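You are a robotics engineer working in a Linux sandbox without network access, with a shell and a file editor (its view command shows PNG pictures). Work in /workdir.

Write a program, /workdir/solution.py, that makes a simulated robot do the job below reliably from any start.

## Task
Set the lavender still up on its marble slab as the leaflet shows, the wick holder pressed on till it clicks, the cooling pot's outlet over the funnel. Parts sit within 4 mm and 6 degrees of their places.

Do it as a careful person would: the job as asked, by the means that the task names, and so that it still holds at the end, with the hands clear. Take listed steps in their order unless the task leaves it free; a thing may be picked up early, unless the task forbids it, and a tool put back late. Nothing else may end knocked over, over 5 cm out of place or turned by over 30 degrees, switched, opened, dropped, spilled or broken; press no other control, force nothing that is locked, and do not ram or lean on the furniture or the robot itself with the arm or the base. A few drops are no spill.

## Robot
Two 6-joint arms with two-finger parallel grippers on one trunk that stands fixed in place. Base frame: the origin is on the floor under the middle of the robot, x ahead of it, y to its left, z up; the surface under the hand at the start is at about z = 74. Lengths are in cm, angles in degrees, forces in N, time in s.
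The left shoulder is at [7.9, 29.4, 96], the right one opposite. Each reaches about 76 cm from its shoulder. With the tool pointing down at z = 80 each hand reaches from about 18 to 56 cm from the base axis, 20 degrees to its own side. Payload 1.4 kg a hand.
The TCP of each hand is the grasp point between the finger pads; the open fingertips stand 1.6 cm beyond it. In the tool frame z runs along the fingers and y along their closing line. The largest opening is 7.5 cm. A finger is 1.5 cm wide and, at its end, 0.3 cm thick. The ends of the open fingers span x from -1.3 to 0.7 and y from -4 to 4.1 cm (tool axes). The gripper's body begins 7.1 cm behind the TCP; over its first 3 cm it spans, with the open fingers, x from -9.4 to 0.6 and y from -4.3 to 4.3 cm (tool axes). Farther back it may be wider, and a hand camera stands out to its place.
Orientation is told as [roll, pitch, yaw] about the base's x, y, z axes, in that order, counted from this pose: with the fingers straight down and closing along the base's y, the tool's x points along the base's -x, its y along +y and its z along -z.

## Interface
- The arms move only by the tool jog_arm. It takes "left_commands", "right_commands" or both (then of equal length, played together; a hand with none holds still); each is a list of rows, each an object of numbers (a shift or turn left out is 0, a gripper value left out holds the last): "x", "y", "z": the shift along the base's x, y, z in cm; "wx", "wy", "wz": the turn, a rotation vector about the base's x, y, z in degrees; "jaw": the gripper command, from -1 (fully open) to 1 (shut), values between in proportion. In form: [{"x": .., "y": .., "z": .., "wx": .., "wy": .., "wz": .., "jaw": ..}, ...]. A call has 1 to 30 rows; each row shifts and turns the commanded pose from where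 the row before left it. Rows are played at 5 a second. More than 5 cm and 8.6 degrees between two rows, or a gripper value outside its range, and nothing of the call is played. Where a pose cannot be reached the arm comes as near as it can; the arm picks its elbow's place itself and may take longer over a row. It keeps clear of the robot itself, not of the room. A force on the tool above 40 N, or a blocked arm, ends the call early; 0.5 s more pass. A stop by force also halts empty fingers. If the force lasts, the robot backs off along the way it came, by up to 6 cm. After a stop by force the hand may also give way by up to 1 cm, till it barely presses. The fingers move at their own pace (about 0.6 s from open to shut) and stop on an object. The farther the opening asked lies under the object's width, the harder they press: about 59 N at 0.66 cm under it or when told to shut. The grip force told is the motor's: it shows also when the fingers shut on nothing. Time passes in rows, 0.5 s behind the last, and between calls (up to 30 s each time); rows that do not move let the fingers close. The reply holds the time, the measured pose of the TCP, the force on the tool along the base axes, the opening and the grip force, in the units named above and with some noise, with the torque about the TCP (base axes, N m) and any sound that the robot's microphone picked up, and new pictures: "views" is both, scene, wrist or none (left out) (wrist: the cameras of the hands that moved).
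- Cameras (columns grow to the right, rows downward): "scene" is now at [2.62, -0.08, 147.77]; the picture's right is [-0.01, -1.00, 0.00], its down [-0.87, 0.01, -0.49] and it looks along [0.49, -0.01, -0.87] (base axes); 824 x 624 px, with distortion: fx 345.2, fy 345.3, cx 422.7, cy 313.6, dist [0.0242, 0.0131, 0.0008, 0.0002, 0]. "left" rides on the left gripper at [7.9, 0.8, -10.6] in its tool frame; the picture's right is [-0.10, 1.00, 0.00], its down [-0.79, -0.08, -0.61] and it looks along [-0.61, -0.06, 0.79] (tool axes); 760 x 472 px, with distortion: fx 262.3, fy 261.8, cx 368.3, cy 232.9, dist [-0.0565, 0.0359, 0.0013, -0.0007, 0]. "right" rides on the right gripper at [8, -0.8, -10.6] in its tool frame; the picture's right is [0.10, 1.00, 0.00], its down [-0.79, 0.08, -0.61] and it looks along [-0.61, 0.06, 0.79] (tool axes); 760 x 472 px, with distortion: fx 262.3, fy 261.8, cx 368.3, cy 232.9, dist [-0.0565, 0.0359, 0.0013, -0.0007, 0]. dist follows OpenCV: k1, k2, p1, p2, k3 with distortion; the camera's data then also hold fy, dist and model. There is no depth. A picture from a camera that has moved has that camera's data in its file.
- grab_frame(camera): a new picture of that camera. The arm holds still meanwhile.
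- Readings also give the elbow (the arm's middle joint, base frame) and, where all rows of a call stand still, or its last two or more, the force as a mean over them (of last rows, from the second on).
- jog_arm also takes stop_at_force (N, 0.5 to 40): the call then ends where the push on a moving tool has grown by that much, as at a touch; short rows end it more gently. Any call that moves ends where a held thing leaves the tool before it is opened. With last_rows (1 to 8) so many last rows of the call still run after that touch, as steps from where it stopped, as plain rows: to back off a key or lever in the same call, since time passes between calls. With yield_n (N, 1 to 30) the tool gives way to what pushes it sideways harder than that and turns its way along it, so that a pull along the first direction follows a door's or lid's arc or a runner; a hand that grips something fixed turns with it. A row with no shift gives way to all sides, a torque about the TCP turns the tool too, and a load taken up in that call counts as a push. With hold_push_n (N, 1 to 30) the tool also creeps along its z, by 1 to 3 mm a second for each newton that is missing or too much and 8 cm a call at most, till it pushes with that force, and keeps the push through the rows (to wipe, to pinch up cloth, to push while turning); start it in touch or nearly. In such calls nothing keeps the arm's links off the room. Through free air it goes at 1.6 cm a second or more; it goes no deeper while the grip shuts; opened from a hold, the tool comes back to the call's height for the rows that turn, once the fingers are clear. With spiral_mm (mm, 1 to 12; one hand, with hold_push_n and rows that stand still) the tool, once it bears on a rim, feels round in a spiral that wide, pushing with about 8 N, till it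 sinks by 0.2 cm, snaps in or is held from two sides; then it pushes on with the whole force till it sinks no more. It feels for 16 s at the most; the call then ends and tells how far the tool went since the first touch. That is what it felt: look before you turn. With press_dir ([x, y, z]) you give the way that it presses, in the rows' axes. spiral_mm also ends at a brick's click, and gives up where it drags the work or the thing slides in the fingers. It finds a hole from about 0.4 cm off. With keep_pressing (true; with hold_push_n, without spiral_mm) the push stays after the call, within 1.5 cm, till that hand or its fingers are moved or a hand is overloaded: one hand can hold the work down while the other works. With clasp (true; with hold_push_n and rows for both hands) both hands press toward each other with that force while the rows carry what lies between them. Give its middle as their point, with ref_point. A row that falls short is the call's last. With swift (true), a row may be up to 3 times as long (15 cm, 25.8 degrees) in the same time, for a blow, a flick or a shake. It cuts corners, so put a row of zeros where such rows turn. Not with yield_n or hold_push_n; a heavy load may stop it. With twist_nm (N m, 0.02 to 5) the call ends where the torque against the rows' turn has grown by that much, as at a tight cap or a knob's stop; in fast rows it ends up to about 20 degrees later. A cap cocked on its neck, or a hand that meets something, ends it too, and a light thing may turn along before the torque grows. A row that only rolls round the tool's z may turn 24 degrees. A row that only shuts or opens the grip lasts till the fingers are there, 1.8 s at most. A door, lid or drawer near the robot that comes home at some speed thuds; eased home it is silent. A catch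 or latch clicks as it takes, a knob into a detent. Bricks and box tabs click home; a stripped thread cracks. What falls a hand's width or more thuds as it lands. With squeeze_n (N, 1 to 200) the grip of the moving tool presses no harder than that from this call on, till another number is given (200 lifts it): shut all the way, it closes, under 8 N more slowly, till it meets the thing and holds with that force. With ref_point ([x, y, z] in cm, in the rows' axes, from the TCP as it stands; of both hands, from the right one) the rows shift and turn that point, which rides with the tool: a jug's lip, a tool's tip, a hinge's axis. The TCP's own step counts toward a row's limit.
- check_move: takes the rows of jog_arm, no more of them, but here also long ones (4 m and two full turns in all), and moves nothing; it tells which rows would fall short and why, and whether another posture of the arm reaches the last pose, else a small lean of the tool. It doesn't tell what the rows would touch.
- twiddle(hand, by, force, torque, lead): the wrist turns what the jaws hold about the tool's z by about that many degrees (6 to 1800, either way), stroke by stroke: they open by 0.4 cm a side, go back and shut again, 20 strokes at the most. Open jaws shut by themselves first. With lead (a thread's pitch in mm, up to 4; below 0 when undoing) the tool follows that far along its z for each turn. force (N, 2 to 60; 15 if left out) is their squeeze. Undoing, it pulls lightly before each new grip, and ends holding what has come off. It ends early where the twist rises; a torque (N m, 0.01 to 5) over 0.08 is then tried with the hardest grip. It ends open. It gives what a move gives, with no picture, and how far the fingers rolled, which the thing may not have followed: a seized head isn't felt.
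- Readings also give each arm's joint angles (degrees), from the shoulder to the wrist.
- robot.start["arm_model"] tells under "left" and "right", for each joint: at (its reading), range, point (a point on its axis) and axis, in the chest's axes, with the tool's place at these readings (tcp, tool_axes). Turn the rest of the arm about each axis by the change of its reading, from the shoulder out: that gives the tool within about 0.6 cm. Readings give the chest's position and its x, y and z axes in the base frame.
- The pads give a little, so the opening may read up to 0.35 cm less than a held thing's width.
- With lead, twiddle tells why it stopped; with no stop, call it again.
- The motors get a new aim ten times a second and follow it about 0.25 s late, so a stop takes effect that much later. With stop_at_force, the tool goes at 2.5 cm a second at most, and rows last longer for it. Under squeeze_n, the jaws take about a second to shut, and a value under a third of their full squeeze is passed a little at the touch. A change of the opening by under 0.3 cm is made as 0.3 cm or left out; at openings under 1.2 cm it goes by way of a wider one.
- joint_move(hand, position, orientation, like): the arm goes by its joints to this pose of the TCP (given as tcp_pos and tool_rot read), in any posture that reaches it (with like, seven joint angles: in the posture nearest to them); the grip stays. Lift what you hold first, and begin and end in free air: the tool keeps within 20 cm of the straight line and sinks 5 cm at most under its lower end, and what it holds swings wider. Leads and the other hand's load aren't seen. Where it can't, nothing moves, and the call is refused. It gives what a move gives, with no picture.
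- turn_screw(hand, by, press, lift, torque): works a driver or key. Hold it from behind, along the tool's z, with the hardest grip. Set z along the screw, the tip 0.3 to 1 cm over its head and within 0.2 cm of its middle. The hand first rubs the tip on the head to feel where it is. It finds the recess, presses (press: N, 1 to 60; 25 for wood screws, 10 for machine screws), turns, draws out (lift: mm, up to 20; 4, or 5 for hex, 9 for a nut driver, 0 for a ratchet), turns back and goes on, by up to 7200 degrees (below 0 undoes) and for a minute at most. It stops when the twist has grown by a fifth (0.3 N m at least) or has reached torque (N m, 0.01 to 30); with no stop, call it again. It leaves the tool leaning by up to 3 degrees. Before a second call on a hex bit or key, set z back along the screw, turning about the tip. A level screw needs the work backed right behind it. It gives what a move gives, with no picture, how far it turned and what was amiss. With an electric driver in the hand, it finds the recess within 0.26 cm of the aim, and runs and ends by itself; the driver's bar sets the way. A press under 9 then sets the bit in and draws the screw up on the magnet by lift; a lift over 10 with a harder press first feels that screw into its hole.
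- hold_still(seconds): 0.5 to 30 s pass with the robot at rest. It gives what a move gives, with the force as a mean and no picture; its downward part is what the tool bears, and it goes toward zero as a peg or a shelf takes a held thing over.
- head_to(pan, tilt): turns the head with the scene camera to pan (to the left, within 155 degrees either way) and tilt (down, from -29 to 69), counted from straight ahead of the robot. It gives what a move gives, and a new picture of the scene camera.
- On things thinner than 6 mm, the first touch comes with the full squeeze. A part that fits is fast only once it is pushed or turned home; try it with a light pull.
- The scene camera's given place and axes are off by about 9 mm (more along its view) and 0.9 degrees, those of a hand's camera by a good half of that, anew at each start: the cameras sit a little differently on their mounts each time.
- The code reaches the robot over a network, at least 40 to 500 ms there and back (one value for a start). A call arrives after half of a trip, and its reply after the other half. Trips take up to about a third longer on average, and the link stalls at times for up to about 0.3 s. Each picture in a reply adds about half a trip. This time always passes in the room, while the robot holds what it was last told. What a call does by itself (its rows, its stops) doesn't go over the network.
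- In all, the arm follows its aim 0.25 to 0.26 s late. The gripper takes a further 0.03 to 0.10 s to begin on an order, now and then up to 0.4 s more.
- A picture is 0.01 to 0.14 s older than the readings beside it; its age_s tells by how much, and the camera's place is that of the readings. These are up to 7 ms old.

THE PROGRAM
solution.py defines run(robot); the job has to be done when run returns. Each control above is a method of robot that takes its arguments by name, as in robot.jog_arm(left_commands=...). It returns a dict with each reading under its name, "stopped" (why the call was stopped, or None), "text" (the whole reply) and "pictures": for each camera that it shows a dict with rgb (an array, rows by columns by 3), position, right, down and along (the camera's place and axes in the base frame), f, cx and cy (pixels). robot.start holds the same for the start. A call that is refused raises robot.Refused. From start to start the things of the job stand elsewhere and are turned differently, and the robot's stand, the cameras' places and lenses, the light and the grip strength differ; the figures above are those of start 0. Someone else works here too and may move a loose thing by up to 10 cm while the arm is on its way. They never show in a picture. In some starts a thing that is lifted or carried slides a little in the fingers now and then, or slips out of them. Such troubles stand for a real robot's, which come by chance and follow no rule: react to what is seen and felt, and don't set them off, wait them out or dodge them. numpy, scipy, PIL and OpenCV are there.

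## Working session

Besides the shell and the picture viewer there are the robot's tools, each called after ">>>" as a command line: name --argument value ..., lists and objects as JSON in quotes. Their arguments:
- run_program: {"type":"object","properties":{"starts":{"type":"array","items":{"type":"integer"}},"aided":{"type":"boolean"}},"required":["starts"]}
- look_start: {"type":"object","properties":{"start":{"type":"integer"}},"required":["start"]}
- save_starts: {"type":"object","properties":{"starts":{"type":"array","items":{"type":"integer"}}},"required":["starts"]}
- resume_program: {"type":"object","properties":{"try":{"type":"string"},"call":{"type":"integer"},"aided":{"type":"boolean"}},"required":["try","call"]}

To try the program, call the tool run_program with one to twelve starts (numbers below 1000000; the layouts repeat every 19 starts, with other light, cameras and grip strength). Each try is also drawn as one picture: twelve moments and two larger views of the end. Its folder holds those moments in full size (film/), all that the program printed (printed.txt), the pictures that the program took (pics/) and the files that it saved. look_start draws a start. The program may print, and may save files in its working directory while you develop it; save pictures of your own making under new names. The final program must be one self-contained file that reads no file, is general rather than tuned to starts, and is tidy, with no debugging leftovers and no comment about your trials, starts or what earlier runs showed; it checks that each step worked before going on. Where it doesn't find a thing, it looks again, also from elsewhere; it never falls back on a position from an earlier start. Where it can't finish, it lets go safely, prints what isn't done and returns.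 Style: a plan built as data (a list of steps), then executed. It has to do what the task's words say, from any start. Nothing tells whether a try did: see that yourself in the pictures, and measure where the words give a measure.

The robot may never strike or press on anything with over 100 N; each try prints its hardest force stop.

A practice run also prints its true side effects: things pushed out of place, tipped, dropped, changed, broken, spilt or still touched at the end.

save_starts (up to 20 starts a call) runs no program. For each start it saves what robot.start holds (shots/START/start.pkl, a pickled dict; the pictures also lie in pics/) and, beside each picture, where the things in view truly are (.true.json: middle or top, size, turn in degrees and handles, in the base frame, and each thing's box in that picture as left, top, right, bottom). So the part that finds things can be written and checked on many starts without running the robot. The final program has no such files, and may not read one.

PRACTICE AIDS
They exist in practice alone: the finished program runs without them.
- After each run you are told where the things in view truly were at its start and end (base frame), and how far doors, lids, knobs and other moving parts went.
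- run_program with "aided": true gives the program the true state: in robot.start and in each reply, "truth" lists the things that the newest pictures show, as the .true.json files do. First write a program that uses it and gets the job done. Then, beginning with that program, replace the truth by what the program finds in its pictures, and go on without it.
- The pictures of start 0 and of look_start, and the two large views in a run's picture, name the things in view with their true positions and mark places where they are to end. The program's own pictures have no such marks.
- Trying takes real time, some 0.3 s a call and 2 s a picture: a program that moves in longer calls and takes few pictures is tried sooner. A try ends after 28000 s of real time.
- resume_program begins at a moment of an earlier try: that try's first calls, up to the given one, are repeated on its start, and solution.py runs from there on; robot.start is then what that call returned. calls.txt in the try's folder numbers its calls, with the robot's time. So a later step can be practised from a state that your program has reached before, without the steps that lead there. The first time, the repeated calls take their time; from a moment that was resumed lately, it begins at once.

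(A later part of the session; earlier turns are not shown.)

```bash
cd /workdir/dev && cat src/40_sight.py src/42_fit.py src/45_find.py
```

```text
# ----------------------------------------------------------------------------------- pictures

DIRECTIONS = 8
CLEAR_EDGE = 0.035
REACH = 60
MARGINS = ((0, 0), (REACH, REACH), (REACH, REACH))
PAINTS = ["table", "white", "grey", "black", "blue", "purple", "wood", "copper", "brass", "walnut"]


class View:
    """One picture, with its lens and the pose of its camera (x right, y down, z along)."""

    def __init__(self, picture):
        self.rgb, self.dist = picture["rgb"], np.array(picture["dist"], float)
        self.focal = np.array([picture["f"], picture["fy"]])
        self.centre = np.array([picture["cx"], picture["cy"]])
        axes = np.array([picture["right"], picture["down"], picture["along"]]).T
        self.eye = pose(picture["position"], Rotation.from_matrix(axes).as_matrix())
        self.tones = cv2.GaussianBlur(np.sqrt(self.rgb.astype(np.float32) / 255 + 0.02), (0, 0), 0.7)
        self.free = np.pad(np.ones(np.subtract(self.rgb.shape[:2], 6), np.uint8), 3)

    def pixels(self, points):
        seen = local(self.eye, points)
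        x, y = np.moveaxis(seen[..., :2] / np.maximum(seen[..., 2:], 0.5), -1, 0)
        k1, k2, p1, p2, _ = self.dist
        r = np.minimum(x * x + y * y, 6)
        gain = 1 + k1 * r + k2 * r * r + 2 * p1 * y + 2 * p2 * x
        return np.stack([x * gain + p2 * r, y * gain + p1 * r], -1) * self.focal + self.centre

    def rays(self, pixels):
        plane = (np.reshape(pixels, (-1, 1, 2)) - self.centre) / self.focal
        plane = cv2.undistortPointsIter(plane, np.eye(3), self.dist, None, None, (3, 30, 1e-8))[:, 0]
        return unit(np.c_[plane, np.ones(len(plane))]) @ self.eye[:3, :3].T

    def meeting(self, pixels, height):
        """Where the rays through pixels meet a level plane."""
        rays = self.rays(pixels)
        return self.eye[:3, 3] + rays * ((height - self.eye[2, 3]) / np.minimum(rays[:, 2], -1e-3))[:, None]

    def sample(self, image, pixels):
        if not len(pixels):
            return np.zeros(pixels.shape[:-1] + image.shape[2:])
        values = cv2.remap(image, pixels.reshape(len(pixels), -1, 2).astype(np.float32), None, cv2.INTER_LINEAR)
        return values.reshape(pixels.shape[:-1] + image.shape[2:])

    def shows(self, points):
        inside = self.sample(self.free, self.pixels(points)) > 0
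        return inside & (local(self.eye, points)[:, 2] > 3)

    def mask_fingers(self, tool, opening):
        outline = np.vstack([FINGER, (0.6, 3.4, -6.3), (0.6, 3.4, -8), (-4.8, 0, -8)]) + [0, opening / 2, 0]
        covered = np.zeros_like(self.free)
        for side in (1, -1):
            cv2.fillPoly(covered, [np.round(self.pixels(apply(tool, outline * [1, side, 1]))).astype(np.int32)], 1)
        covered[335:] = 1
        self.free[cv2.dilate(covered, np.ones((9, 9), np.uint8)) > 0] = 0

    def mask_spheres(self, centres, radii):
        depths = local(self.eye, centres)[:, 2]
        ahead = depths > np.maximum(0.4 * norm(centres - self.eye[:3, 3]), 5)
        for pixel, radius in zip(self.pixels(centres[ahead]), ((1.2 * radii + 2) * self.focal[0] / depths)[ahead]):
            cv2.circle(self.free, tuple(int(p) for p in pixel), int(radius), 0, -1)

    def peaks(self, pixels, normals, reach):
        """Offsets and strengths of the edges that cross the lines along the normals."""
        steps = np.arange(-2 * reach - 3, 2 * reach + 4) / 2
        lines = pixels[:, None] + steps[:, None] * normals[:, None]
        beside = 1.2 * normals[:, None, ::-1] * [1, -1]
        tones = sum(self.sample(self.tones, lines + k * beside) for k in (-1, 0, 1)) / 3
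        slope = norm(tones[:, 2:] - tones[:, :-2])
        left, middle, right = slope[:, :-2], slope[:, 1:-1], slope[:, 2:]
        peak = (middle > left) & (middle >= right) & (self.sample(self.free, lines[:, 2:-2]) > 0)
        return steps[2:-2] + peak * (left - right) / np.minimum(left - 2 * middle + right, -1e-9) / 4, middle * peak

    @cached_property
    def ridges(self):
        """For each of several directions, where edges run across it, less the clutter about."""
        dx, dy = (cv2.Sobel(self.tones, -1, *order, scale=0.25) for order in ((1, 0), (0, 1)))
        xx, xy, yy = (cv2.transform(a * b, np.ones((1, 3))) for a, b in ((dx, dx), (dx, dy), (dy, dy)))
        layers = []
        for angle in np.arange(DIRECTIONS) * np.pi / DIRECTIONS:
            cos, sin = float(np.cos(angle)), float(np.sin(angle))
            across = np.maximum(cos * cos * xx + 2 * cos * sin * xy + sin * sin * yy, 0)
            ridge = np.minimum(np.sqrt(across) * (across / (xx + yy + 1e-6)) ** 2 / 0.07, 1) * self.free
            layers.append(cv2.GaussianBlur(ridge, (0, 0), 0.9) - 0.7 * cv2.blur(ridge, (13, 13)))
        return np.pad(layers, MARGINS)

    @cached_property
    def paints(self):
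        """For each paint, how much each pixel looks like it, judged against the table top."""
        logs = np.log(cv2.GaussianBlur(self.rgb.astype(np.float32), (0, 0), 0.7) + 8)
        spots = np.array(list(product(range(28, 75, 2), range(-46, 47, 2), [TABLE])))
        spots = spots[self.shows(spots)]
        samples = self.sample(logs, self.pixels(spots)) if len(spots) else logs[::20, ::20].reshape(-1, 3)
        warmth = samples[:, 0] - samples[:, 2]
        red, green, blue = cv2.split(logs - np.median(samples[warmth <= np.percentile(warmth, 70)], axis=0))
        warm, leaf, light = red - blue, green - (red + blue) / 2, (red + green + blue) / 3
        metal, yellow = ramp(warm, 0.5, 1.1), leaf / np.maximum(warm, 0.5)
        pale = ramp(warm, 0.06, 0.22) * ramp(warm, 0.7, 0.5)
        looks = {"table": ramp(abs(warm), 0.25, 0.12) * ramp(abs(leaf), 0.12, 0.06) * ramp(light, -0.9, -0.6),
                 "white": pale * ramp(light, -0.25, 0.15),
                 "grey": pale * ramp(light, -0.7, -0.4) * ramp(light, 0.55, 0.3),
                 "black": ramp(light, -0.6, -1.0) * ramp(abs(warm), 0.7, 0.45),
                 "blue": ramp(warm, -0.3, -0.65),
                 "purple": ramp(leaf, -0.12, -0.3) * ramp(warm, 0.6, 0.3),
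                 "wood": ramp(warm, 0.42, 0.6) * ramp(warm, 1.3, 1.0) * ramp(light, -0.6, -0.2),
                 "copper": metal * ramp(yellow, 0.28, 0.17),
                 "brass": metal * ramp(yellow, 0.1, 0.2),
                 "walnut": metal * ramp(abs(yellow - 0.13), 0.16, 0.07) * ramp(light, -0.2, -0.5)}
        return np.pad([looks[paint] * self.free for paint in PAINTS], MARGINS)

    def paint(self, name):
        return self.paints[PAINTS.index(name), REACH:-REACH, REACH:-REACH]


def first(row):
    return row[0]


def ramp(values, zero, one):
    return np.clip((values - zero) / (one - zero), 0, 1)


def slide(stack, layers, pixels, weights, reach):
    """The weighted sum of a stack's layers at pixels, for every shift of them up to reach."""
    windows = sliding_window_view(stack, (2 * reach + 1,) * 2, axis=(1, 2))
    last = np.subtract(windows.shape[2:0:-1], 1)
    columns, rows = np.clip(np.round(pixels).astype(int) + REACH - reach, 0, last).T
    return np.tensordot(weights.astype(np.float32), windows[layers, rows, columns], 1)


def summits(score, count):
    """The shifts at the highest local peaks of a score, with their heights."""
    rows, columns = np.nonzero(score == cv2.dilate(score, np.ones((3, 3), np.uint8)))
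    best = np.argsort(-score[rows, columns])[:count]
    return np.c_[columns, rows][best] - len(score) // 2, score[rows, columns][best]


def paint_score(view, part, frame, reach, others=()):
    """How well the colours inside and around a part's outline suit it, for every shift."""
    eye, corners = view.eye[:3, 3], view.pixels(apply(frame, part.skin))
    low, size = corners.min(0), np.ptp(corners, axis=0)
    step = np.sqrt(size.prod()) / 20 + 0.1
    grid = np.stack(np.meshgrid(*[np.arange(a - 4 * step, a + b + 4 * step, step) for a, b in zip(low, size)]), -1)
    pixels = grid.reshape(-1, 2)
    rays, distance = view.rays(pixels), norm(apply(frame, part.middle)[0] - eye)
    usable = view.sample(view.free, pixels) > 0
    for other, place in others:
        usable &= ~other.hides(local(place, eye + rays * distance), local(place, eye))
    paints = np.full(len(pixels), "", object)
    for shape in part.shapes:
        place = frame @ shape.frame
        paints[shape.hides(local(place, eye + rays * (distance + part.radius)), local(place, eye))] = shape.paint
    covered = (paints != "").astype(np.uint8).reshape(grid.shape[:2])
    around = usable & (cv2.dilate(covered, np.ones((7, 7), np.uint8)) > cv2.dilate(covered, None)).ravel()
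    paints[around] = part.paint
    inside = usable & np.isin(paints, PAINTS) & ~around
    weights = (inside / max(inside.sum(), 1) - around / max(around.sum(), 1))[inside | around]
    layers = np.array([PAINTS.index(paint) for paint in paints[inside | around]], int)
    return slide(view.paints, layers, pixels[inside | around], weights, reach)


class Outline:
    """The edges of a part that a view ought to show."""

    def __init__(self, view, part, frame, others=()):
        self.eye = local(frame, view.eye[:3, 3])
        self.gap = np.clip(4 * norm(self.eye - part.middle) / view.focal[0], part.radius / 25, 0.8)
        rows = part.edges(self.eye, self.gap)
        points = apply(frame, rows[:, :3])
        keep = view.shows(points)
        for other, place in others:
            sight = unit(view.eye[:3, 3] - points)
            near = keep & (norm(np.cross(apply(place, other.middle) - points, sight)) < other.radius)
            if near.any():
                keep[near] = ~other.hides(local(place, points[near]), local(place, view.eye[:3, 3]))
        self.view, self.rows, self.weights = view, rows[keep], rows[keep, 6]
        self.share = self.weights.sum() / (rows[:, 6].sum() + 1e-9)
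        self.enough = self.weights.sum() > (8 if self.share > 0.3 else 30)

    def middle(self, frame):
        return apply(frame, np.average(self.rows[:, :3], 0, self.weights))[0]

    def drawn(self, frame):
        """Pixels, their normals, and how far the body's motions move them along these."""
        points = apply(frame, self.rows[:, :3])
        pixels = self.view.pixels(points)
        slopes = (self.view.pixels(points[:, None] + 1e-3 * np.eye(3)) - pixels[:, None]) * 1e3
        along = unit(np.einsum("na,nab->nb", self.rows[:, 3:6] @ frame[:3, :3].T, slopes))
        normals = along[:, ::-1] * [1, -1]
        pull = np.einsum("nab,nb->na", slopes, normals)
        return pixels, normals, np.c_[pull, np.cross(points - frame[:3, 3], pull)]

    def overlap(self, frame, reach):
        """How well the outline lies on the picture's edges, for every shift up to reach."""
        pixels, normals, _ = self.drawn(frame)
        layers = np.round(heading(normals) / 180 * DIRECTIONS).astype(int) % DIRECTIONS
        return slide(self.view.ridges, layers, pixels, self.weights / self.weights.sum(), reach)


def nearest_edges(offsets, strengths, expected, width):
    merit = np.minimum(strengths, 2 * CLEAR_EDGE) * np.exp(-0.5 * ((offsets - expected[:, None]) / width) ** 2)
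    best = np.arange(len(merit)), merit.argmax(1)
    return offsets[best], np.minimum(strengths[best] / CLEAR_EDGE, 1) ** 2


def settle(outline, frame, expected, stiffness, widths):
    """Pulls an outline onto the edges near it, against springs toward the expected pose."""
    for width in widths:
        pixels, normals, jacobian = outline.drawn(frame)
        offsets, strengths = outline.view.peaks(pixels, normals, int(2 * width + 2))
        step, strain = np.zeros(6), motion_between(expected, frame)
        for _ in range(4):
            found, clear = nearest_edges(offsets, strengths, jacobian @ step, width)
            trust = outline.weights * clear / (1 + ((found - jacobian @ step) / (0.6 * width)) ** 2) ** 2
            information = (jacobian.T * trust) @ jacobian / width ** 2
            pull = (jacobian.T * trust) @ found / width ** 2
            step = np.linalg.solve(information + stiffness, pull - stiffness @ strain)
        frame = nudged(frame, step)
    return frame, information, trust.sum() / outline.weights.sum()



@dataclass
class Fit:
    """A pose that suits a picture, with what the picture alone says about it."""
    frame: np.ndarray
    information: np.ndarray
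    pull: np.ndarray
    quality: float
    surprise: float
    outline: Outline

    @property
    def merit(self):
        return self.quality - 0.006 * self.surprise

    def evidence(self, expected):
        """Information matrix and vector about the expected pose, capped for the shapes' flaws."""
        view, middle = self.outline.view, self.outline.middle(self.frame)
        sight = middle - view.eye[:3, 3]
        pixels = self.outline.drawn(self.frame)[0]
        flaw = (0.3 / (norm(pixels.std(0)) + 1) + 0.002) * max(0.5 / self.quality, 1) ** 2
        floor = block_diag(np.eye(3) * (0.2 * norm(sight) / view.focal[0] + 0.01) ** 2
                           + np.outer(sight, sight) * flaw ** 2, np.eye(3) * (1.5 * flaw) ** 2)
        lever = carried(self.frame[:3, 3] - middle)
        cap = np.linalg.inv(np.eye(6) + self.information @ lever @ floor @ lever.T)
        return cap @ self.information, cap @ (self.information @ motion_between(expected, self.frame) + self.pull)


def guesses(outline, part, expected, spread, others):
    """Poses within the spread at which an outline roughly meets the picture, and by how many pixels."""
    view, middle = outline.view, outline.middle(expected)
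    jacobian = outline.drawn(expected)[2]
    metric = (jacobian.T * outline.weights) @ jacobian / outline.weights.sum()
    blur = np.sqrt(np.trace(metric @ spread))
    if blur < 1.2:
        return [expected], blur
    shifting = (view.pixels(middle + 1e-3 * np.eye(3)) - view.pixels(middle)).T * 1e3 @ carried(middle - expected[:3, 3])[:3]
    shift_spread = shifting @ spread @ shifting.T + 0.3 * np.eye(2)
    gain = spread @ shifting.T @ np.linalg.inv(shift_spread)
    root = np.linalg.cholesky(spread - gain @ shifting @ spread + 1e-10 * np.eye(6))
    sizes, modes = np.linalg.eigh(root.T @ metric @ root)
    count = int(min(np.sqrt(sizes[-1]), 6))
    reach = int(min(3.5 * np.sqrt(shift_spread.diagonal().max()) + 2, REACH))
    shifts = np.stack(np.meshgrid(*[np.arange(-reach, reach + 1)] * 2), -1)
    base = -0.006 * np.sum(shifts @ np.linalg.inv(shift_spread) * shifts, axis=-1)
    if blur > 2.5 and part.paint:
        base += 0.6 * paint_score(view, part, expected, reach, others)
    found = []
    for amount in np.arange(-count, count + 1) * 2.5 / max(count, 1):
        frame = nudged(expected, amount * root @ modes[:, -1])
        score = (outline.overlap(frame, reach) + base - 0.006 * amount ** 2).astype(np.float32)
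        found += [(height, nudged(frame, gain @ shift)) for shift, height in zip(*summits(score, 2))]
    found.sort(key=first, reverse=True)
    return [frame for height, frame in found[:4] if height > found[0][0] - 0.12], np.sqrt(sizes[:-1].sum() + 1)


def fit(view, part, expected, spread, others=()):
    """The best fit of a part to a view, or None where too little of it would show."""
    outline = Outline(view, part, expected, others)
    if not outline.enough:
        return None
    spread = spread + np.diag(np.repeat([0.02, 0.002], 3) ** 2)
    stiffness, fits = np.linalg.inv(spread), []
    starts, blur = guesses(outline, part, expected, spread, others)
    for frame in starts:
        if blur > 1.2:
            frame = settle(outline, frame, expected, stiffness, [w for w in (8, 5, 3, 2) if w < 1 + blur])[0]
        again = outline if frame is expected else Outline(view, part, frame, others)
        if again.enough:
            frame, information, quality = settle(again, frame, expected, stiffness, (1.5, 1, 1))
            strain = motion_between(expected, frame)
            fits.append(Fit(frame, information, stiffness @ strain, quality, strain @ stiffness @ strain, again))
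    return max(fits, key=lambda each: each.merit, default=None)


class Fingers:
    """The outline of the open fingers, which shows how a camera sits on its hand."""
    paint, middle, radius = None, np.zeros(3), 5.0

    @staticmethod
    def edges(eye, gap):
        rows = []
        for side, (start, end) in product((1, -1), zip(FINGER, FINGER[1:])):
            count = max(3, int(norm(end - start) / gap))
            points = start + (np.arange(count)[:, None] + 0.5) / count * (end - start) + (0, WIDEST / 2, 0)
            rows.append(np.c_[points, np.tile(np.r_[unit(end - start), 1], (count, 1))] * (1, side, 1, 1, side, 1, 1))
        return np.vstack(rows)


# ------------------------------------------------------------------- finding parts on the table

LARGE = ("slab", "leaflet", "pipe rest")
LIKELY = 0.95
# What tells the yaw of a nearly round part: a line along its spout or post, and the gap to the free space beside it.
FINS = {"pot": (np.linspace((3.9, 0, 1.88), (7.0, 0, 1.72), 12), 0.85),
        "trivet": (np.linspace((2.85, 2.85, 1.3), (2.85, 2.85, 4.5), 12), 1.3)}


def table_spots(view):
    """A grid of points on as much of the table top as the view shows."""
    top = view.paint("table") > 0.5
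    top = cv2.morphologyEx(top.astype(np.uint8), cv2.MORPH_OPEN, np.ones((7, 7), np.uint8))
    spots = np.array(list(product(np.arange(20, 92, 0.7), np.arange(-64, 64, 0.7), [TABLE])))
    spots = spots[view.shows(spots)]
    pieces = cv2.connectedComponents(cv2.dilate(top, np.ones((11, 11), np.uint8)))[1] * top
    middle = view.sample(pieces.astype(np.float32), np.round(view.pixels(spots[abs(spots[:, 1]) < 35])))
    if not middle.any():
        return spots[:0]
    piece = np.bincount(middle[middle > 0].astype(int)).argmax()
    cv2.fillConvexPoly(top, cv2.convexHull(cv2.findNonZero((pieces == piece).astype(np.uint8))), 2)
    return spots[view.sample(top, view.pixels(spots)) == 2]


def likeness(view, part, frame, reach):
    """The best score of a part near a pose on the table, and the pose that has it."""
    outline = Outline(view, part, frame)
    if outline.share < 0.35:
        return 0.0, frame
    score = outline.overlap(frame, reach) * min(1, outline.share + 0.3) + paint_score(view, part, frame, reach)
    (shift,), (height,) = summits(score, 1)
    mark = apply(frame, part.mark)
    return height, pose(view.meeting(view.pixels(mark) + shift, mark[0, 2])[0] - mark[0]) @ frame


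def candidates(view, spots, part, rest, yaws):
    """Likely poses of a part that rests on the table in a given way, with their scores."""
    if not len(spots):
        return []
    spacing = np.clip(0.55 * part.radius, 2, 10)
    scale = view.focal[0] / np.median(norm(spots - view.eye[:3, 3]))
    paint = cv2.GaussianBlur(view.paint(part.paint), (0, 0), 0.25 * min(part.radius, 15) * scale + 0.5)
    amounts = view.sample(paint, view.pixels(spots + apply(rest, part.mark)))
    seeds = []
    while amounts.max() > 0.2 and len(seeds) < 30:
        seeds.append(spots[amounts.argmax()])
        amounts[norm(spots - seeds[-1]) < 1.5 * spacing] = 0

    def best(frame, turns, reach):
        mark = apply(frame, part.mark)[0]
        turned = standing(mark, np.array(turns, float)) @ pose(-mark) @ frame
        return max((likeness(view, part, each, reach) for each in turned), key=first)

    reach = min(int(0.9 * spacing * scale), REACH)
    found = sorted((best(pose(seed) @ rest, yaws, reach) for seed in seeds), key=first)[-8:]
    if len(yaws) > 1:
        found = [best(frame, (-8, -4, 0, 4, 8), reach // 2 + 1) for _, frame in found]
    return [best(frame, (-4, -2, 0, 2, 4) if len(yaws) > 1 else (0,), reach // 2 + 1) for _, frame in found]


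def ways_to_rest(name, fallen):
    """The poses in which a part may rest on the table, each with the yaws to try."""
    part = KIT[name]
    if name == "leaflet":
        yield part.resting(), range(-120, -59, 12)
    else:
        yield part.resting(), range(0, part.period or 1, 20 if name in LARGE else part.period // 3 or 1)
    if fallen and part.topples:
        yield part.resting(part.topples), range(0, 360, 24)


def turned_right(view, name, frame):
    """A part's pose turned to where its spout or posts stand out from the table, and how plainly."""
    part, (line, gap), eye = KIT[name], FINS[name], view.eye[:3, 3]
    frames = frame @ standing((0, 0, 0), np.arange(0, 360, 2.0))
    points = apply(frames, line)
    across = gap * unit(np.cross(points[:, -1:] - points[:, :1], points - eye))
    on, left, right = (view.sample(view.paint("table"), view.pixels(points + k * across)) for k in (0, 1, -1))
    points = points.reshape(-1, 3)
    seen = view.shows(points) & ~part.shapes[0].hides(local(frame, points), local(frame, eye))
    score = (((left + right) / 4 + np.minimum(left, right) / 2 - on - 0.15) * seen.reshape(on.shape)).mean(1)
    score = gaussian_filter1d(score.reshape(-1, part.period // 2).mean(0), 1.5, mode="wrap")
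    return frames[score.argmax()], score.max()


def on_its_rest(view, rest):
    """The pose of the pipe, which can turn about the post of its rest."""
    frames = rest @ standing(PIPE_AT_REST.seat, np.array(PIPE_TURNS, float))
    scores = [likeness(view, KIT["pipe"], frame, 3)[0] for frame in frames]
    return frames[np.argmax(scores + 0.3 * np.equal(PIPE_TURNS, 0))]


def survey(view, names, known, fallen):
    """The poses of the named parts on the table in a view, clear of the known things.

    The large things are found first. The small parts then share the likely places out.
    Those that have `fallen` may also lie on their sides; it holds a bonus for these poses.
    """
    spots, found = table_spots(view), {}
    eye = view.eye[:3, 3]

    def free(points):
        keep = np.ones(len(points), bool)
        for name, frame in {**known, **found}.items():
            keep &= ~KIT[name].hides(local(frame, points), local(frame, eye))
            keep &= KIT[name].distance(local(frame, points * LEVEL + (TABLE + 0.7) * UP)) > 0.5
        return keep

    def share_out(group):
        places, scores, frames = [], np.zeros((len(group), 16 * len(group))), {}
        open_spots = spots[free(spots + UP)]
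        for row, name in enumerate(group):
            for rest, yaws in ways_to_rest(name, name in fallen):
                for score, frame in candidates(view, open_spots, KIT[name], rest, yaws):
                    mark = apply(frame, KIT[name].mark)
                    column = next((k for k, at in enumerate(places) if norm((at - mark)[0, :2]) < 2.8), len(places))
                    places += [mark] * (column == len(places))
                    merit = score + (fallen[name] if lean(frame) > 1 else 0)
                    if score > LIKELY * (0.6 if name == "leaflet" else 1) and merit > scores[row, column] and free(mark)[0]:
                        scores[row, column], frames[row, column] = merit, frame
        found.update({group[row]: frames[row, column] for row, column in zip(*linear_sum_assignment(-scores))
                      if (row, column) in frames})

    for name in LARGE:
        if name in names:
            share_out([name])
    if "pipe" in names and "pipe rest" in {**known, **found}:
        found["pipe"] = on_its_rest(view, {**known, **found}["pipe rest"])
    share_out([name for name in names if name not in (*LARGE, "pipe")])
    for name in found.keys() & FINS.keys():
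        found[name] = turned_right(view, name, found[name])[0]
    return found
```

```bash
cd /workdir/dev && cat src/50_belief.py src/55_scene.py src/60_control.py
```

```text
# ------------------------------------------------------------------------------------- belief

def spreads(shift, turn):
    """A covariance from deviations in cm and degrees, each given for all three axes or for each."""
    return np.diag(np.r_[np.broadcast_to(shift, 3), np.radians(np.broadcast_to(turn, 3))] ** 2)


# An arm's errors: joint offsets, flex under its weight, backlash, base shift, and the slack that is left.
OFFSETS, FLEX, BACKLASH, BASE, SLACK = slice(0, 6), slice(6, 12), slice(12, 18), slice(18, 21), slice(21, 27)
SLACK_SPREAD = spreads(0.1, 0.18)
ARM_SPREAD = block_diag(np.diag(np.r_[[2.2] * 6, 0.01, 0.15, 0.15, 0.4, 0.4, 0.4, [0.12] * 6, 0.2, 0.2, 0.3] ** 2),
                        SLACK_SPREAD)


class Belief:
    """A Kalman filter over the errors of both arms and the poses of cameras and things.

    A camera or thing either stands in the room or rides with a hand; its pose and its errors
    are then kept in that hand's tool frame.
    """

    def __init__(self):
        self.covariance, self.slots = np.zeros((0, 0)), {}
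        self.errors, self.postures, self.frames, self.carriers = {}, {}, {}, {}
        for hand in SIDES:
            self.errors[hand] = np.zeros(len(ARM_SPREAD))
            self.postures[hand] = STRAIGHT_AHEAD, np.zeros(6)
            self.open(hand, ARM_SPREAD)
            self.put(hand + " camera", MOUNTS[hand], spreads((0.35, 0.35, 0.45), 0.35), hand)

    def open(self, name, spread):
        """Starts the errors of something afresh."""
        if name not in self.slots:
            self.slots[name] = slice(len(self.covariance), len(self.covariance) + len(spread))
            self.covariance = np.pad(self.covariance, (0, len(spread)))
        slot = self.slots[name]
        self.covariance[slot], self.covariance[:, slot] = 0, 0
        self.covariance[slot, slot] = spread

    def put(self, name, frame, spread, carrier=None):
        self.frames[name], self.carriers[name] = frame, carrier
        self.open(name, spread)

    def doubt(self, name, spread):
        self.covariance[self.slots[name], self.slots[name]] += spread

    def moved(self, hand, joints, sense):
        """Takes a new reading of an arm; its slack is forgotten as the posture changes."""
        kept = np.exp(-norm(joints - self.postures[hand][0]) / 25)
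        self.postures[hand] = joints, sense
        slot = np.arange(len(self.covariance))[self.slots[hand]][SLACK]
        self.errors[hand][SLACK] *= kept
        self.covariance[slot] *= kept
        self.covariance[:, slot] *= kept
        self.covariance[np.ix_(slot, slot)] += (1 - kept ** 2) * SLACK_SPREAD

    def bias(self, hand, joints):
        """By how much the joints truly stand off their readings."""
        errors = self.errors[hand]
        return errors[OFFSETS] + errors[FLEX] * LINKAGES[hand].weight_moments(joints)

    def tool(self, hand, joints):
        """The true pose of a tool at these readings."""
        errors, sense = self.errors[hand], self.postures[hand][1]
        tool = LINKAGES[hand].tool(joints + self.bias(hand, joints) + errors[BACKLASH] * sense)
        return nudged(tool, errors[SLACK] + np.r_[errors[BASE], 0, 0, 0])

    def posture(self, hand, tool):
        """The readings at which a tool truly has this pose; NaN where there are none."""
        linkage = LINKAGES[hand]
        joints = linkage.solve(tool) - self.bias(hand, self.postures[hand][0])
        for _ in range(3):
            if np.isfinite(joints).all():
                joints = joints + np.linalg.solve(linkage.jacobian(joints + self.bias(hand, joints), tool[:3, 3]),
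                                                  motion_between(self.tool(hand, joints), tool))
        return joints

    def locate(self, name):
        """The pose of something in the room, and how it depends on the filter's errors."""
        slopes = np.zeros((6, len(self.covariance)))
        if name in SIDES:
            (joints, sense), linkage = self.postures[name], LINKAGES[name]
            tool = self.tool(name, joints)
            turning = linkage.jacobian(joints + self.bias(name, joints), tool[:3, 3])
            slopes[:, self.slots[name]] = np.c_[turning, turning * linkage.weight_moments(joints), turning * sense,
                                                np.eye(6, 3), np.eye(6)]
            return tool, slopes
        base = np.eye(4)
        if self.carriers[name]:
            base, slopes = self.locate(self.carriers[name])
            slopes = carried(base[:3, :3] @ self.frames[name][:3, 3]) @ slopes
        slopes[:, self.slots[name]] = block_diag(base[:3, :3], base[:3, :3])
        return base @ self.frames[name], slopes

    def frame(self, name):
        return self.locate(name)[0]

    def against(self, name, other):
        """The pose of something, and how the errors move it as seen from something else."""
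        (frame, slopes), (base, base_slopes) = self.locate(name), self.locate(other)
        return frame, slopes - carried(frame[:3, 3] - base[:3, 3]) @ base_slopes

    def hand_over(self, name, carrier):
        """Lets a thing ride with a hand from now on, or stand in the room."""
        frame, slopes = self.against(name, carrier) if carrier else self.locate(name)
        back = np.linalg.inv(self.frame(carrier)) if carrier else np.eye(4)
        change = np.eye(len(self.covariance))
        change[self.slots[name]] = block_diag(back[:3, :3], back[:3, :3]) @ slopes
        self.covariance = change @ self.covariance @ change.T
        self.frames[name], self.carriers[name] = back @ frame, carrier

    def learn(self, slopes, information, vector):
        """Takes in evidence, in information form, about the quantities slopes @ errors."""
        shared = self.covariance @ slopes.T
        gain = shared @ np.linalg.inv(np.eye(len(slopes)) + information @ slopes @ shared)
        self.covariance -= gain @ information @ shared.T
        self.covariance = (self.covariance + self.covariance.T) / 2
        correction = gain @ vector
        for name, slot in self.slots.items():
            if name in SIDES:
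                self.errors[name] += correction[slot]
            else:
                self.frames[name] = nudged(self.frames[name], correction[slot])

    def tie(self, name, other, frame, spread):
        """Takes in that a thing has this pose and is fixed to another, within a spread."""
        now, slopes = self.against(name, other) if other else self.locate(name)
        information = np.linalg.inv(spread)
        self.learn(slopes, information, information @ motion_between(now, frame))


class Scene(Belief):
    """The belief, fed with pictures."""

    def __init__(self):
        super().__init__()
        self.openings = dict.fromkeys(SIDES, WIDEST)
        self.things, self.unsure = [], {}

    @property
    def missing(self):
        return [name for name in KIT if name not in self.things]

    def placed(self, *left_out):
        """The known things with their poses, as obstacles or as what blocks a view."""
        return [(KIT[name], self.frame(name)) for name in self.things if name not in left_out]

    def arm_spheres(self, hand):
        joints = self.postures[hand][0]
        return LINKAGES[hand].spheres(joints + self.bias(hand, joints), self.openings[hand])

    def view(self, camera, picture):
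        """A picture with its camera's likely pose, and with the robot's own body masked."""
        view = View(picture)
        view.eye = self.frame(camera)
        for hand in SIDES:
            if camera == hand + " camera":
                view.mask_fingers(self.frame(hand), self.openings[hand])
            else:
                view.mask_spheres(*self.arm_spheres(hand))
        return view

    def take(self, found, name, camera):
        frame, slopes = self.against(name, camera)
        self.learn(slopes, *found.evidence(frame))

    def see_fingers(self, hand, picture):
        camera, view = hand + " camera", View(picture)
        view.eye = self.frame(camera)
        view.tones = np.minimum(view.tones, np.percentile(view.tones[380:470, 300:440], 60) + 0.14)
        tool, slopes = self.against(hand, camera)
        found = fit(view, Fingers, tool, slopes @ self.covariance @ slopes.T)
        if found and found.quality > 0.4:
            self.take(found, hand, camera)
        return found

    def add(self, name, frame):
        """Notes a part that was found on the table."""
        turn = (3, 3, 8) if lean(frame) > 1 else (0.1, 0.1, 4 if KIT[name].period else 0.1)
        self.put(name, frame, spreads((1.5, 1.5, 0.03 * turn[0] + 0.03), turn))
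        self.things.append(name)
        if name in FINS:
            self.unsure[name] = 0.0

    def lose(self, name):
        """Forgets a thing that is no longer where it was."""
        self.carriers[name] = None
        self.unsure.pop(name, None)
        self.things = [other for other in self.things if other != name]

    def slip(self, name, sink, shift, swing, tilt):
        """The spread of a held part's pose: it may sink and shift, swing about the closing line and tilt.

        The pipe may also swing about the socket by which it is held.
        """
        spread, up = spreads(shift, (tilt, swing, tilt)), self.frame(self.carriers[name])[2, :3]
        spread[:3, :3] += sink ** 2 * np.outer(up, up)
        spread[3:, 3:] += (name == "pipe") * np.radians(swing) ** 2 * np.outer(up, up)
        lever = carried(self.frames[name][:3, 3] - PAD)
        return lever @ spread @ lever.T

    def try_fit(self, view, camera, name, doubt=np.zeros((6, 6))):
        """Fits one thing to a view; `doubt` widens the spread of its pose for this fit."""
        view.eye = self.frame(camera)
        frame, slopes = self.against(name, camera)
        own = slopes[:, self.slots[name]]
        spread = slopes @ self.covariance @ slopes.T + own @ doubt @ own.T
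        return fit(view, KIT[name], frame, spread, self.placed(name))

    def presence(self, name, found):
        """How plainly a thing shows where it was fitted, by its edges and its colours."""
        return found.quality + 0.4 * paint_score(found.outline.view, KIT[name], found.frame, 2, self.placed(name)).max()

    def check_yaws(self, view):
        """Turns nearly round parts to the yaw that the plainest view so far has shown."""
        for name, plainest in list(self.unsure.items()):
            frame, plain = turned_right(view, name, self.frame(name))
            turn = wrapped(heading(frame[:3, 0]) - heading(self.frame(name)[:3, 0]), KIT[name].period)
            if plain > plainest + 0.02 and abs(turn) > 10:
                self.frames[name] = frame
                self.doubt(name, spreads(0, (0, 0, 5)))
            self.unsure[name] = max(plain, plainest)
            if plain > 0.25:
                del self.unsure[name]

    def see(self, view, camera, main=None, mishap=None):
        """Fits all things in a view, the plainest first and the `main` one last, and returns their fits.

        A mishap may have upset the main thing within that spread; this is believed only if it fits far better.
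        """
        fits = {}
        sizes = {name: KIT[name].radius / norm(apply(self.frame(name), KIT[name].middle)[0] - view.eye[:3, 3])
                 for name in self.things if name != "leaflet" or camera == "head"}
        for name in sorted(sizes, key=lambda name: (name == main, -sizes[name])):
            if sizes[name] * view.focal[0] < 7 and camera != "head":
                continue
            found = self.try_fit(view, camera, name)
            if found and name == main and mishap is not None:
                upset = self.try_fit(view, camera, name, mishap)
                if upset and upset.quality > max(1.6 * found.quality, 0.25):
                    self.doubt(name, mishap)
                    found = upset
            if found:
                fits[name] = found
                if found.quality > (0.22 if name == main else 0.3) and found.surprise < 30:
                    self.take(found, name, camera)
        view.eye = self.frame(camera)
        self.check_yaws(view)
        return fits


# -------------------------------------------------------------------------------- arm control

# Degrees by which each joint trails its command, and how that grows with the N m that it bears.
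FRICTION_LAG = np.array([0.365, 0.4, 0.6, 1.05, 1.01, 0.79])
LAG_PER_MOMENT = np.array([0, 0.135, 0.079, 0.13, 0, 0])
SAG_PER_MOMENT = np.array([0, -0.029, -0.04, -0.025, 0, 0])
STICTION = np.array([0.12, 0.06, 0.18, 0.1, 0.09, 0.06])
# The share of its last shortfall by which a joint falls short again when it goes on the same way.
PERSISTENCE = np.array([0.3, 0.55, 0.2, 0, 0, 0.2])
STIFFNESS = np.radians([80, 80, 80, 10, 10, 10])
JITTER = np.array([0.125, 0.096, 0.165, 0.112, 0.177, 0.104])
COMMAND_NOISE = spreads(0.07, 0.13)
ROW_KEYS = ("x", "y", "z", "wx", "wy", "wz")


class Arm:
    """Drives one arm to joint readings, leading each joint by the lag of its friction and its load."""

    def __init__(self, robot, scene, hand):
        self.robot, self.scene, self.hand, self.linkage = robot, scene, hand, LINKAGES[hand]
        self.sense, self.short, self.lag, self.clicked = np.zeros(6), np.zeros(6), FRICTION_LAG, False
        self.read(robot.start)
        self.command = self.joints
        self.bear(0)

    @property
    def tool(self):
        return self.scene.frame(self.hand)

    def bear(self, load, point=PAD, doubt=0.0):
        """Sets the weight in N that hangs on a point of the tool; below 0, the tool presses down.

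        While there is doubt about it, it is learned from how far the moves fall short.
        """
        self.load, self.load_point, self.load_variance = load, point, doubt ** 2

    def give(self, joints):
        """The degrees by which each joint has to be led for each newton of load."""
        point = apply(self.linkage.tool(joints), self.load_point)[0]
        return np.degrees(self.linkage.jacobian(joints, point)[2]) / 100 / STIFFNESS

    def read(self, reply):
        axes = Rotation.from_euler("xyz", reply[self.hand + "_tool_rot"], degrees=True).as_matrix()
        self.joints = self.linkage.solve(pose(reply[self.hand + "_tcp_pos"], axes @ POINTING_DOWN))
        self.reply, self.opening = reply, reply[self.hand + "_gripper_width"]
        self.clicked |= any(sound in str(reply.get("heard")) for sound in ("snap", "click"))
        self.scene.moved(self.hand, self.joints, self.sense)
        self.scene.openings[self.hand] = self.opening

    def jog(self, rows, **options):
        self.read(self.robot.jog_arm(**{self.hand + "_commands": rows}, **options))
        if self.reply["stopped"]:
            self.command = self.joints
            raise Trouble(self.reply["stopped"])
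        if "out of reach" in self.reply["text"]:
            reply = self.reply
            self.catch_up()
            self.reply = reply

    def catch_up(self):
        """Gives the last command anew: a row that falls short changes it, and so does a stop of either arm."""
        tool = self.linkage.tool(self.command)
        turn = Rotation.from_matrix(tool[:3, :3] @ POINTING_DOWN).as_euler("xyz", degrees=True)
        with suppress(self.robot.Refused):
            self.read(self.robot.joint_move(hand=self.hand, position=tool[:3, 3].tolist(), orientation=turn.tolist(),
                                            like=np.insert(self.command, 2, 0).tolist()))

    def look(self):
        self.jog([{"z": 0.0}], views="wrist")

    def set_opening(self, opening, **options):
        self.jog([{"jaw": jaw_for(opening)}], **options)

    def lead(self, posture, moving=True):
        """The command that brings the joints to a posture."""
        moments, bent = self.linkage.weight_moments(posture), self.load * self.give(posture)
        lag = self.lag + LAG_PER_MOMENT * abs(moments - bent * STIFFNESS)
        lead = SAG_PER_MOMENT * moments + bent + self.sense * lag * np.where(moving, 1, 0.25)
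        return np.clip(posture + lead, JOINT_LOW, JOINT_HIGH)

    def play(self, commands, opening=None, look=False):
        """Plays one row for each command, comes to rest and, if asked, takes a picture."""
        tools, rows = self.linkage.tool(np.array([self.command, *commands])), []
        for start, end in zip(tools, tools[1:]):
            motion = motion_between(start, end) * np.repeat([1, np.degrees(1)], 3)
            count = int(max(norm(motion[:3]) / 4.9, norm(motion[3:]) / 8.4)) + 1
            rows += [dict(zip(ROW_KEYS, map(float, motion / count))) for _ in range(count)]
        rows += [{"z": 0.0}] * (1 + look)
        if opening is not None:
            rows[0]["jaw"] = jaw_for(opening)
        self.command = commands[-1]
        for begin in range(0, len(rows), 30):
            self.jog(rows[begin:begin + 30], **({"views": "wrist"} if look and begin + 30 >= len(rows) else {}))

    def push(self, posture, force, point):
        """Presses straight down with a point of the tool, on what it rests on in that posture."""
        self.bear(-force, point)
        self.play(np.linspace(self.command, self.lead(posture), 4)[1:])

    def follow(self, postures, **options):
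        """Goes through postures, one a row, and learns the load from how far the joints fall short."""
        moving = abs(postures - self.joints).max(0) > 0.04
        commands, last = [], self.joints
        for posture in postures:
            self.sense = np.clip(self.sense + (posture - last) / 0.05, -1, 1)
            commands.append(self.lead(posture, moving))
            last = posture
        self.play(commands, **options)
        self.short, give = np.clip((last - self.joints) * self.sense * moving, -0.25, 0.6), self.give(last)
        gain = self.load_variance * give * moving * (abs(self.sense) == 1) / (2 * JITTER) ** 2
        self.load += gain @ (last - self.joints) / (1 + gain @ give)
        self.load_variance /= 1 + gain @ give

    def travel(self, waypoints, speed, **options):
        """Goes through postures in free air, easing into and out of each, and learns the joints' lag."""
        postures = []
        for start, end in zip(waypoints, waypoints[1:]):
            tools = self.linkage.tool(np.linspace(start, end, 9))
            turn = Rotation.from_matrix(tools[1:, :3, :3] @ tools[:-1, :3, :3].swapaxes(1, 2)).magnitude()
            steps = np.maximum(norm(np.diff(tools[:, :3, 3], axis=0)) / 4.4, np.degrees(turn) / 7.6)
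            along = np.r_[0, np.cumsum(np.maximum(steps, abs(end - start).max() / 80) + 1e-9)] / speed
            strides = np.r_[0.5, np.ones(max(int(np.ceil(along[-1] - 1.4)), 0)), 0.65, 0.25]
            shares = np.interp(np.cumsum(strides) / strides.sum() * along[-1], along, np.linspace(0, 1, 9))
            postures += list(start + shares[:, None] * (end - start))
        self.follow(np.array(postures), **options)
        self.lag = self.lag + 0.12 * (abs(end - start) > 2) * np.clip((end - self.joints) * self.sense, -0.5, 0.5)

    def posture(self, tool):
        joints = self.scene.posture(self.hand, tool)
        if joint_room(joints) < 0:
            raise Trouble(f"out of the {self.hand} arm's reach")
        return joints

    def glide(self, *tools, stride=1.3, **options):
        """Moves the tool along straight lines through poses, `stride` cm a row at most."""
        postures, start = [], self.linkage.tool(self.joints)
        for tool in tools:
            motion = motion_between(start, self.linkage.tool(self.posture(tool)))
            count = int(max(norm(motion[:3]) / stride, np.degrees(norm(motion[3:])) / 5)) + 1
            postures += [self.linkage.solve(nudged(start, motion * (k + 1) / count)) for k in range(count)]
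            start = nudged(start, motion)
        postures.insert(-1, 0.7 * postures[-1] + 0.3 * ([self.joints] + postures)[-2])
        self.follow(np.array(postures), **options)

    def trim(self, tool, point, weights, tolerance, tries=4):
        """Brings a point that rides with the tool to its goal, moving as few joints as will do.

        Each joint that moves adds its own jitter. Returns the weighted error that is left.
        """
        for attempt in range(tries + 1):
            now = self.tool @ pose(point)
            error = motion_between(now, tool @ pose(point)) * weights
            if norm(error) < tolerance or attempt == tries:
                break
            used = np.array(list(product((0, 1), repeat=6)))
            slopes = self.linkage.jacobian(self.joints, now[:3, 3]) * weights[:, None] * used[:, None]
            steps = np.linalg.pinv(slopes) @ error * used
            inverse = np.linalg.inv(self.linkage.jacobian(self.joints, self.tool[:3, 3]))
            noise = np.diag(JITTER ** 2) + inverse @ COMMAND_NOISE @ inverse.T
            risk = norm(error - np.einsum("nab,nb->na", slopes, steps)) ** 2 + np.einsum("nab,bc,nac->n", slopes, noise, slopes)
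            risk += (0.012 * norm(steps) ** 2) ** 2
            if risk.argmin() == 0:
                break
            step = steps[risk.argmin()]
            step -= self.scene.errors[self.hand][BACKLASH] * (np.sign(step) - self.sense) * (step != 0)
            step += np.sign(step) * (STICTION + PERSISTENCE * self.short * (step * self.sense > 0))
            self.follow(self.joints + np.array([[0.6], [1]]) * step)
        return norm(error)


def jaw_for(opening):
    return float(np.clip(1 - 2 * opening / WIDEST, -1, 1))
```

```bash
cd /workdir/dev && cat src/70_plan.py src/72_grips.py
```

```text
# ----------------------------------------------------------------------------------- planning

FAR = 4.0
TRAVEL_GAP = 2.6
PACE = np.array([0.2, 0.2, 0.16, 0.13, 0.13, 0.13])
TRUNK = Part("black", [Block("black", (-12, -42, 70), (13, 42, 91)), Block("black", (-6, -7, 91), (7, 7, 155))])
PARKED = {hand: LINKAGES[hand].solve(pose((25, 48 * side, 100), aim(40.0 * side, 0.0))) for hand, side in SIDES.items()}
OTHER = {"left": "right", "right": "left"}


class Room:
    """What one arm has to keep clear of, with the opening and the load that it has."""

    def __init__(self, scene, hand, things, opening, load=np.zeros((0, 3)), other_posture=None):
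        self.linkage, self.things, self.opening, self.load = LINKAGES[hand], things, opening, load
        self.bias = scene.bias(hand, scene.postures[hand][0])
        other = LINKAGES[OTHER[hand]]
        centres, radii = other.spheres(PARKED[OTHER[hand]] if other_posture is None else other_posture, WIDEST)
        self.other_arm = [(centre, radius + 2) for centre, radius in zip(centres, radii) if radius > 3]

    def gaps(self, joints):
        """The spheres' centres at these readings, and how far each is from touching anything."""
        centres, radii = self.linkage.spheres(joints + self.bias, self.opening, self.load)
        points, size = centres.reshape(-1, 3), np.tile(radii, len(joints))
        gap = np.minimum(points[:, 2] - TABLE - size, FAR)
        for part, frame in self.things:
            near = norm(points - apply(frame, part.middle)) < part.radius + size + FAR
            if near.any():
                gap[near] = np.minimum(gap[near], part.distance(local(frame, points[near])) - size[near])
        for centre, radius in self.other_arm:
            gap = np.minimum(gap, norm(points - centre) - radius - size)
        gap = gap.reshape(centres.shape[:2])
        count = len(radii) - self.linkage.limb_count
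        hand = centres[:, :count]
        own = [TRUNK.distance(hand.reshape(-1, 3)).reshape(-1, count)]
        own += [norm(hand - centres[:, k, None]) - radii[k] + 1 for k in range(count, count + 8)]
        gap[:, :count] = np.minimum(gap[:, :count], np.min(own, axis=0) - radii[:count])
        return centres, gap

    def awkwardness(self, tools, lifts, care=1.0):
        """How ill the arm is placed at tool poses and above them; infinite where it can't be there."""
        joints = self.linkage.solve(raised(tools[..., None, :, :], np.array(lifts))) - self.bias
        spare, bend = joint_room(joints).min(-1), joints[..., 2].min(-1) - JOINT_LOW[2]
        cost = np.where(spare > 2.5 * care, 3 * np.exp(-abs(spare) / 9) + 4 * np.exp(-abs(bend) / 14), np.inf)
        within = np.isfinite(cost)
        if within.any():
            gaps = self.gaps(joints[within].reshape(-1, 6))[1].reshape(within.sum(), len(lifts), -1).min(1)
            fingers, rest = np.split(gaps, [2 * len(self.linkage.finger)], axis=1)
            rest = rest.min(1)
            blocked = (fingers.min(1) < 0.08 * care) | (rest < 0.4 * care)
            cramped = 0.1 * np.exp(-abs(fingers) / 0.4).sum(1) + 5 * np.exp(-abs(rest) / 1.1) + 5 * np.exp(-abs(rest) / 0.3)
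            cost[within] += np.where(blocked, np.inf, cramped)
        return cost

    def route(self, start, goal, random):
        """Waypoints from one posture to another by a lazily checked road map, and a safe speed."""
        ends = np.array([start, goal])
        end_centres, end_gaps = self.gaps(ends)

        def clear(postures):
            centres, gap = self.gaps(postures)
            away = norm(centres[:, None] - end_centres)
            return (gap >= np.minimum((end_gaps - 0.25 + 0.1 * margin * away).min(1), margin)).all(1)

        def passable(a, b):
            return clear(np.linspace(a, b, int(abs(b - a) @ PACE * 2) + 3)[1:-1]).all()

        margin = TRAVEL_GAP
        if passable(start, goal):
            return ends, 1.0
        lifts = self.linkage.solve(raised(self.linkage.tool(ends)[:, None], np.array([3, 6, 10, 15, 21, 28])))
        for count, spread, margin in ((50, 0.6, TRAVEL_GAP), (160, 1.0, 1.9), (300, 1.5, 1.2)):
            strays = start + random.uniform(-0.1, 1.1, (count, 1)) * (goal - start)
            strays += spread * random.normal((0, -12, -5, 8, 0, 0), (14, 18, 20, 22, 14, 20), (count, 6))
            nodes = np.vstack([lifts.reshape(-1, 6), strays])
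            nodes = nodes[joint_room(nodes) > 2]
            nodes = np.vstack([ends, nodes[clear(nodes)]])
            cost, checked = norm((nodes[:, None] - nodes) * PACE) + 1.0, set()
            cost[0, 1] = cost[1, 0] = np.inf
            for _ in range(120):
                length, before = dijkstra(cost, indices=0, return_predecessors=True)
                if np.isinf(length[1]):
                    break
                path = [1]
                while path[0] != 0:
                    path.insert(0, before[path[0]])
                for a, b in zip(path, path[1:]):
                    if (a, b) not in checked and not passable(nodes[a], nodes[b]):
                        cost[a, b] = cost[b, a] = np.inf
                        break
                    checked.add((a, b))
                else:
                    return nodes[path], margin / TRAVEL_GAP
        raise Trouble("no free way for the arm")


EASY = 3.2


@dataclass
class Transfer:
    """One way to take a part to a seat: the hand, its grip, and the tool's pose in the part's frame."""
    cost: float
    step: Step
    hand: str = ""
    grip: Grip = None
    tool: np.ndarray = None

    @property
    def rise(self):
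        """How far the hand goes straight up from the part to be clear of it."""
        return max(KIT[self.step.part].height - self.grip.tips + 2.2, 4.5)

    @property
    def lifts(self):
        """The heights above the seat at which the arm has to have room."""
        return 0, 1.5, max(self.step.approach, self.rise)


def seat(scene, step):
    """The pose that a part has when it sits in its seat."""
    if not step.onto:
        return standing(step.seat, step.turn)
    at = apply(scene.frame(step.onto), np.array(step.seat))[0]
    if step.also:
        span = (apply(scene.frame(step.also), KIT[step.also].height * UP)[0] - at) * LEVEL
        return standing(at + (span - unit(span) * KIT[step.part].feet[1, 0]) / 2, heading(span))
    base = scene.frame("pipe rest" if step.onto == "pipe rest" else "slab")
    return standing(at, heading(base[:3, 0]) + step.turn)


@cache
def strangeness(part, hand, grip):
    """A cost for each tool pose of a grip: for its lean, and if its camera would miss the part's tip."""
    cost = ((180 - lean(grip.tools)) / 50) ** 2 + 2.0 * grip.meagre
    for index in np.ndindex(cost.shape) if part.tip else ():
        eye, tip = grip.tools[index] @ MOUNTS[hand], np.array([part.tip], float)
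        right, down, along = local(eye, tip)[0]
        in_view = abs(right) < 1.2 * along and -0.78 * along < down < 0.33 * along
        cost[index] += 1.5 * (not in_view or part.shapes[0].hides(tip, eye[:3, 3])[0])
    return cost


def best_transfer(scene, step, start):
    """The least awkward way to take a part from a pose to its seat in one go."""
    part, goal, others = KIT[step.part], seat(scene, step), scene.placed(step.part)
    turns, ways = range(0, len(AZIMUTHS), max(part.period // 5, 1)), []
    for hand, grip in product(SIDES, part.grips):
        way = Transfer(np.inf, step, hand, grip)
        taking = Room(scene, hand, others + [(part, start)], grip.opening)
        cost = taking.awkwardness(start @ grip.tools, (0, 1.5, way.rise), care=0.3)
        if np.isfinite(cost).any():
            giving = Room(scene, hand, others + [(part, goal)], grip.opening).awkwardness(goal @ grip.tools, way.lifts)
            cost += np.min([np.roll(giving, k, axis=1) for k in turns], axis=0) + strangeness(part, hand, grip)
        ways.append(replace(way, cost=cost.min(), tool=grip.tools.reshape(-1, 4, 4)[cost.argmin()]))
    return min(ways, key=lambda way: way.cost)


def stopovers(scene, name, random):
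    """Places where a part can be put down to be gripped anew."""
    if name == "pipe":
        stops = [replace(PIPE_AT_REST, turn=turn) for turn in PIPE_TURNS]
    else:
        stops = [Step(name, "", (x, y, TABLE), 0.3, turn=turn)
                 for x, y, turn in random.uniform((33, -35, 0), (58, 35, 360), (200, 3))]
    for stop in stops:
        skin = apply(seat(scene, stop), KIT[name].skin)
        if all(other.distance(local(frame, skin)).min() > 2.5 for other, frame in scene.placed(name, stop.onto)):
            yield stop


def next_transfer(scene, step, random):
    """Straight to the seat where that is easy, else to the best stopover on the way."""
    start = scene.frame(step.part)
    best = best_transfer(scene, step, start)
    lowest = best.cost
    for stop in islice(stopovers(scene, step.part, random), 10):
        if lowest < EASY:
            break
        leg = best_transfer(scene, stop, start)
        if leg.cost + 0.7 < lowest:
            cost = max(leg.cost, best_transfer(scene, step, seat(scene, stop)).cost) + 0.7
            if cost < lowest:
                best, lowest = leg, cost
    if np.isinf(lowest):
        raise Trouble(f"no arm can take the {step.part} to its place")
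    return best


class Landing:
    """The way of a held part down into a seat, at the yaw that suits the arm best as the part now hangs."""

    def __init__(self, arm, transfer):
        self.arm, self.scene, self.transfer, self.step = arm, arm.scene, transfer, transfer.step
        self.name, self.part = self.step.part, KIT[self.step.part]
        turns = standing((0, 0, 0), np.arange(0, 360.0, self.part.period or 5))
        tools = seat(self.scene, self.step) @ turns @ np.linalg.inv(self.scene.frames[self.name])
        room = Room(self.scene, arm.hand, self.scene.placed(self.name), transfer.grip.opening)
        costs = room.awkwardness(tools, transfer.lifts, care=0.3)
        self.cost, self.turn, self.aside = costs.min(), turns[costs.argmin()], np.zeros(3)

    @property
    def goal(self):
        goal = seat(self.scene, self.step) @ self.turn
        if self.step.plumb:
            off = (apply(self.scene.frame("slab"), np.array(self.step.plumb))[0] - goal[:3, 3]) * LEVEL
            goal = pose(unit(off) * min(norm(off), 0.1)) @ goal
        return pose(self.aside) @ goal

    @property
    def height(self):
        """How far the part's highest foot is above its seat."""
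        return (apply(self.scene.frame(self.name), self.part.feet) - apply(self.goal, self.part.feet))[:, 2].max()

    @property
    def foot(self):
        """The middle of the part's feet in the tool frame."""
        return apply(self.scene.frames[self.name], self.part.feet).mean(0)

    def tool(self, lift):
        return raised(self.goal, lift) @ np.linalg.inv(self.scene.frames[self.name])

    def trim(self, tool, upright, tolerance, tries):
        weights = np.r_[1, 1, upright, np.array([3, 3, 3 if self.part.period else 0.5]) + np.ptp(self.part.feet[:, 0]) / 3]
        self.arm.trim(tool, self.foot, weights, tolerance, tries)

    def poise(self, aside):
        """Holds the part just over the rim, so that the shoulder alone, the steadiest joint, takes it in.

        It aims a little short, because the soft wrist lets a part that meets something slide outward.
        """
        arm = self.arm
        slopes = arm.linkage.jacobian(arm.joints, apply(arm.tool, self.foot)[0])[:3]
        yielding = slopes @ (slopes[2] / STIFFNESS)
        self.aside = aside - 0.06 * unit(yielding) * LEVEL
        entering = arm.posture(self.tool(self.step.depth - 0.2))
        entering[1] += 0.5 / slopes[2, 1]
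        self.trim(self.scene.tool(arm.hand, entering), 0.45, 0.11, 4)

    def sink(self):
        """Lowers the part, past the rim in short steps that can't force it, till it is home or stuck."""
        stuck = 0
        for _ in range(12):
            height = self.height
            if height < 0.2 or stuck == 2 or (stuck and self.step.snug and height < self.step.entered):
                break
            if height < max(self.step.depth - 0.55, 0.62):
                self.arm.glide(self.tool(max(height - 2.2, 0)), stride=0.5)
            else:
                self.trim(self.tool(height - 0.5 - 0.2 * stuck * (not self.step.snug)), 1, 0, 1)
            stuck = stuck + 1 if self.height > height - (0.25 if self.step.snug else 0.12) else 0
```

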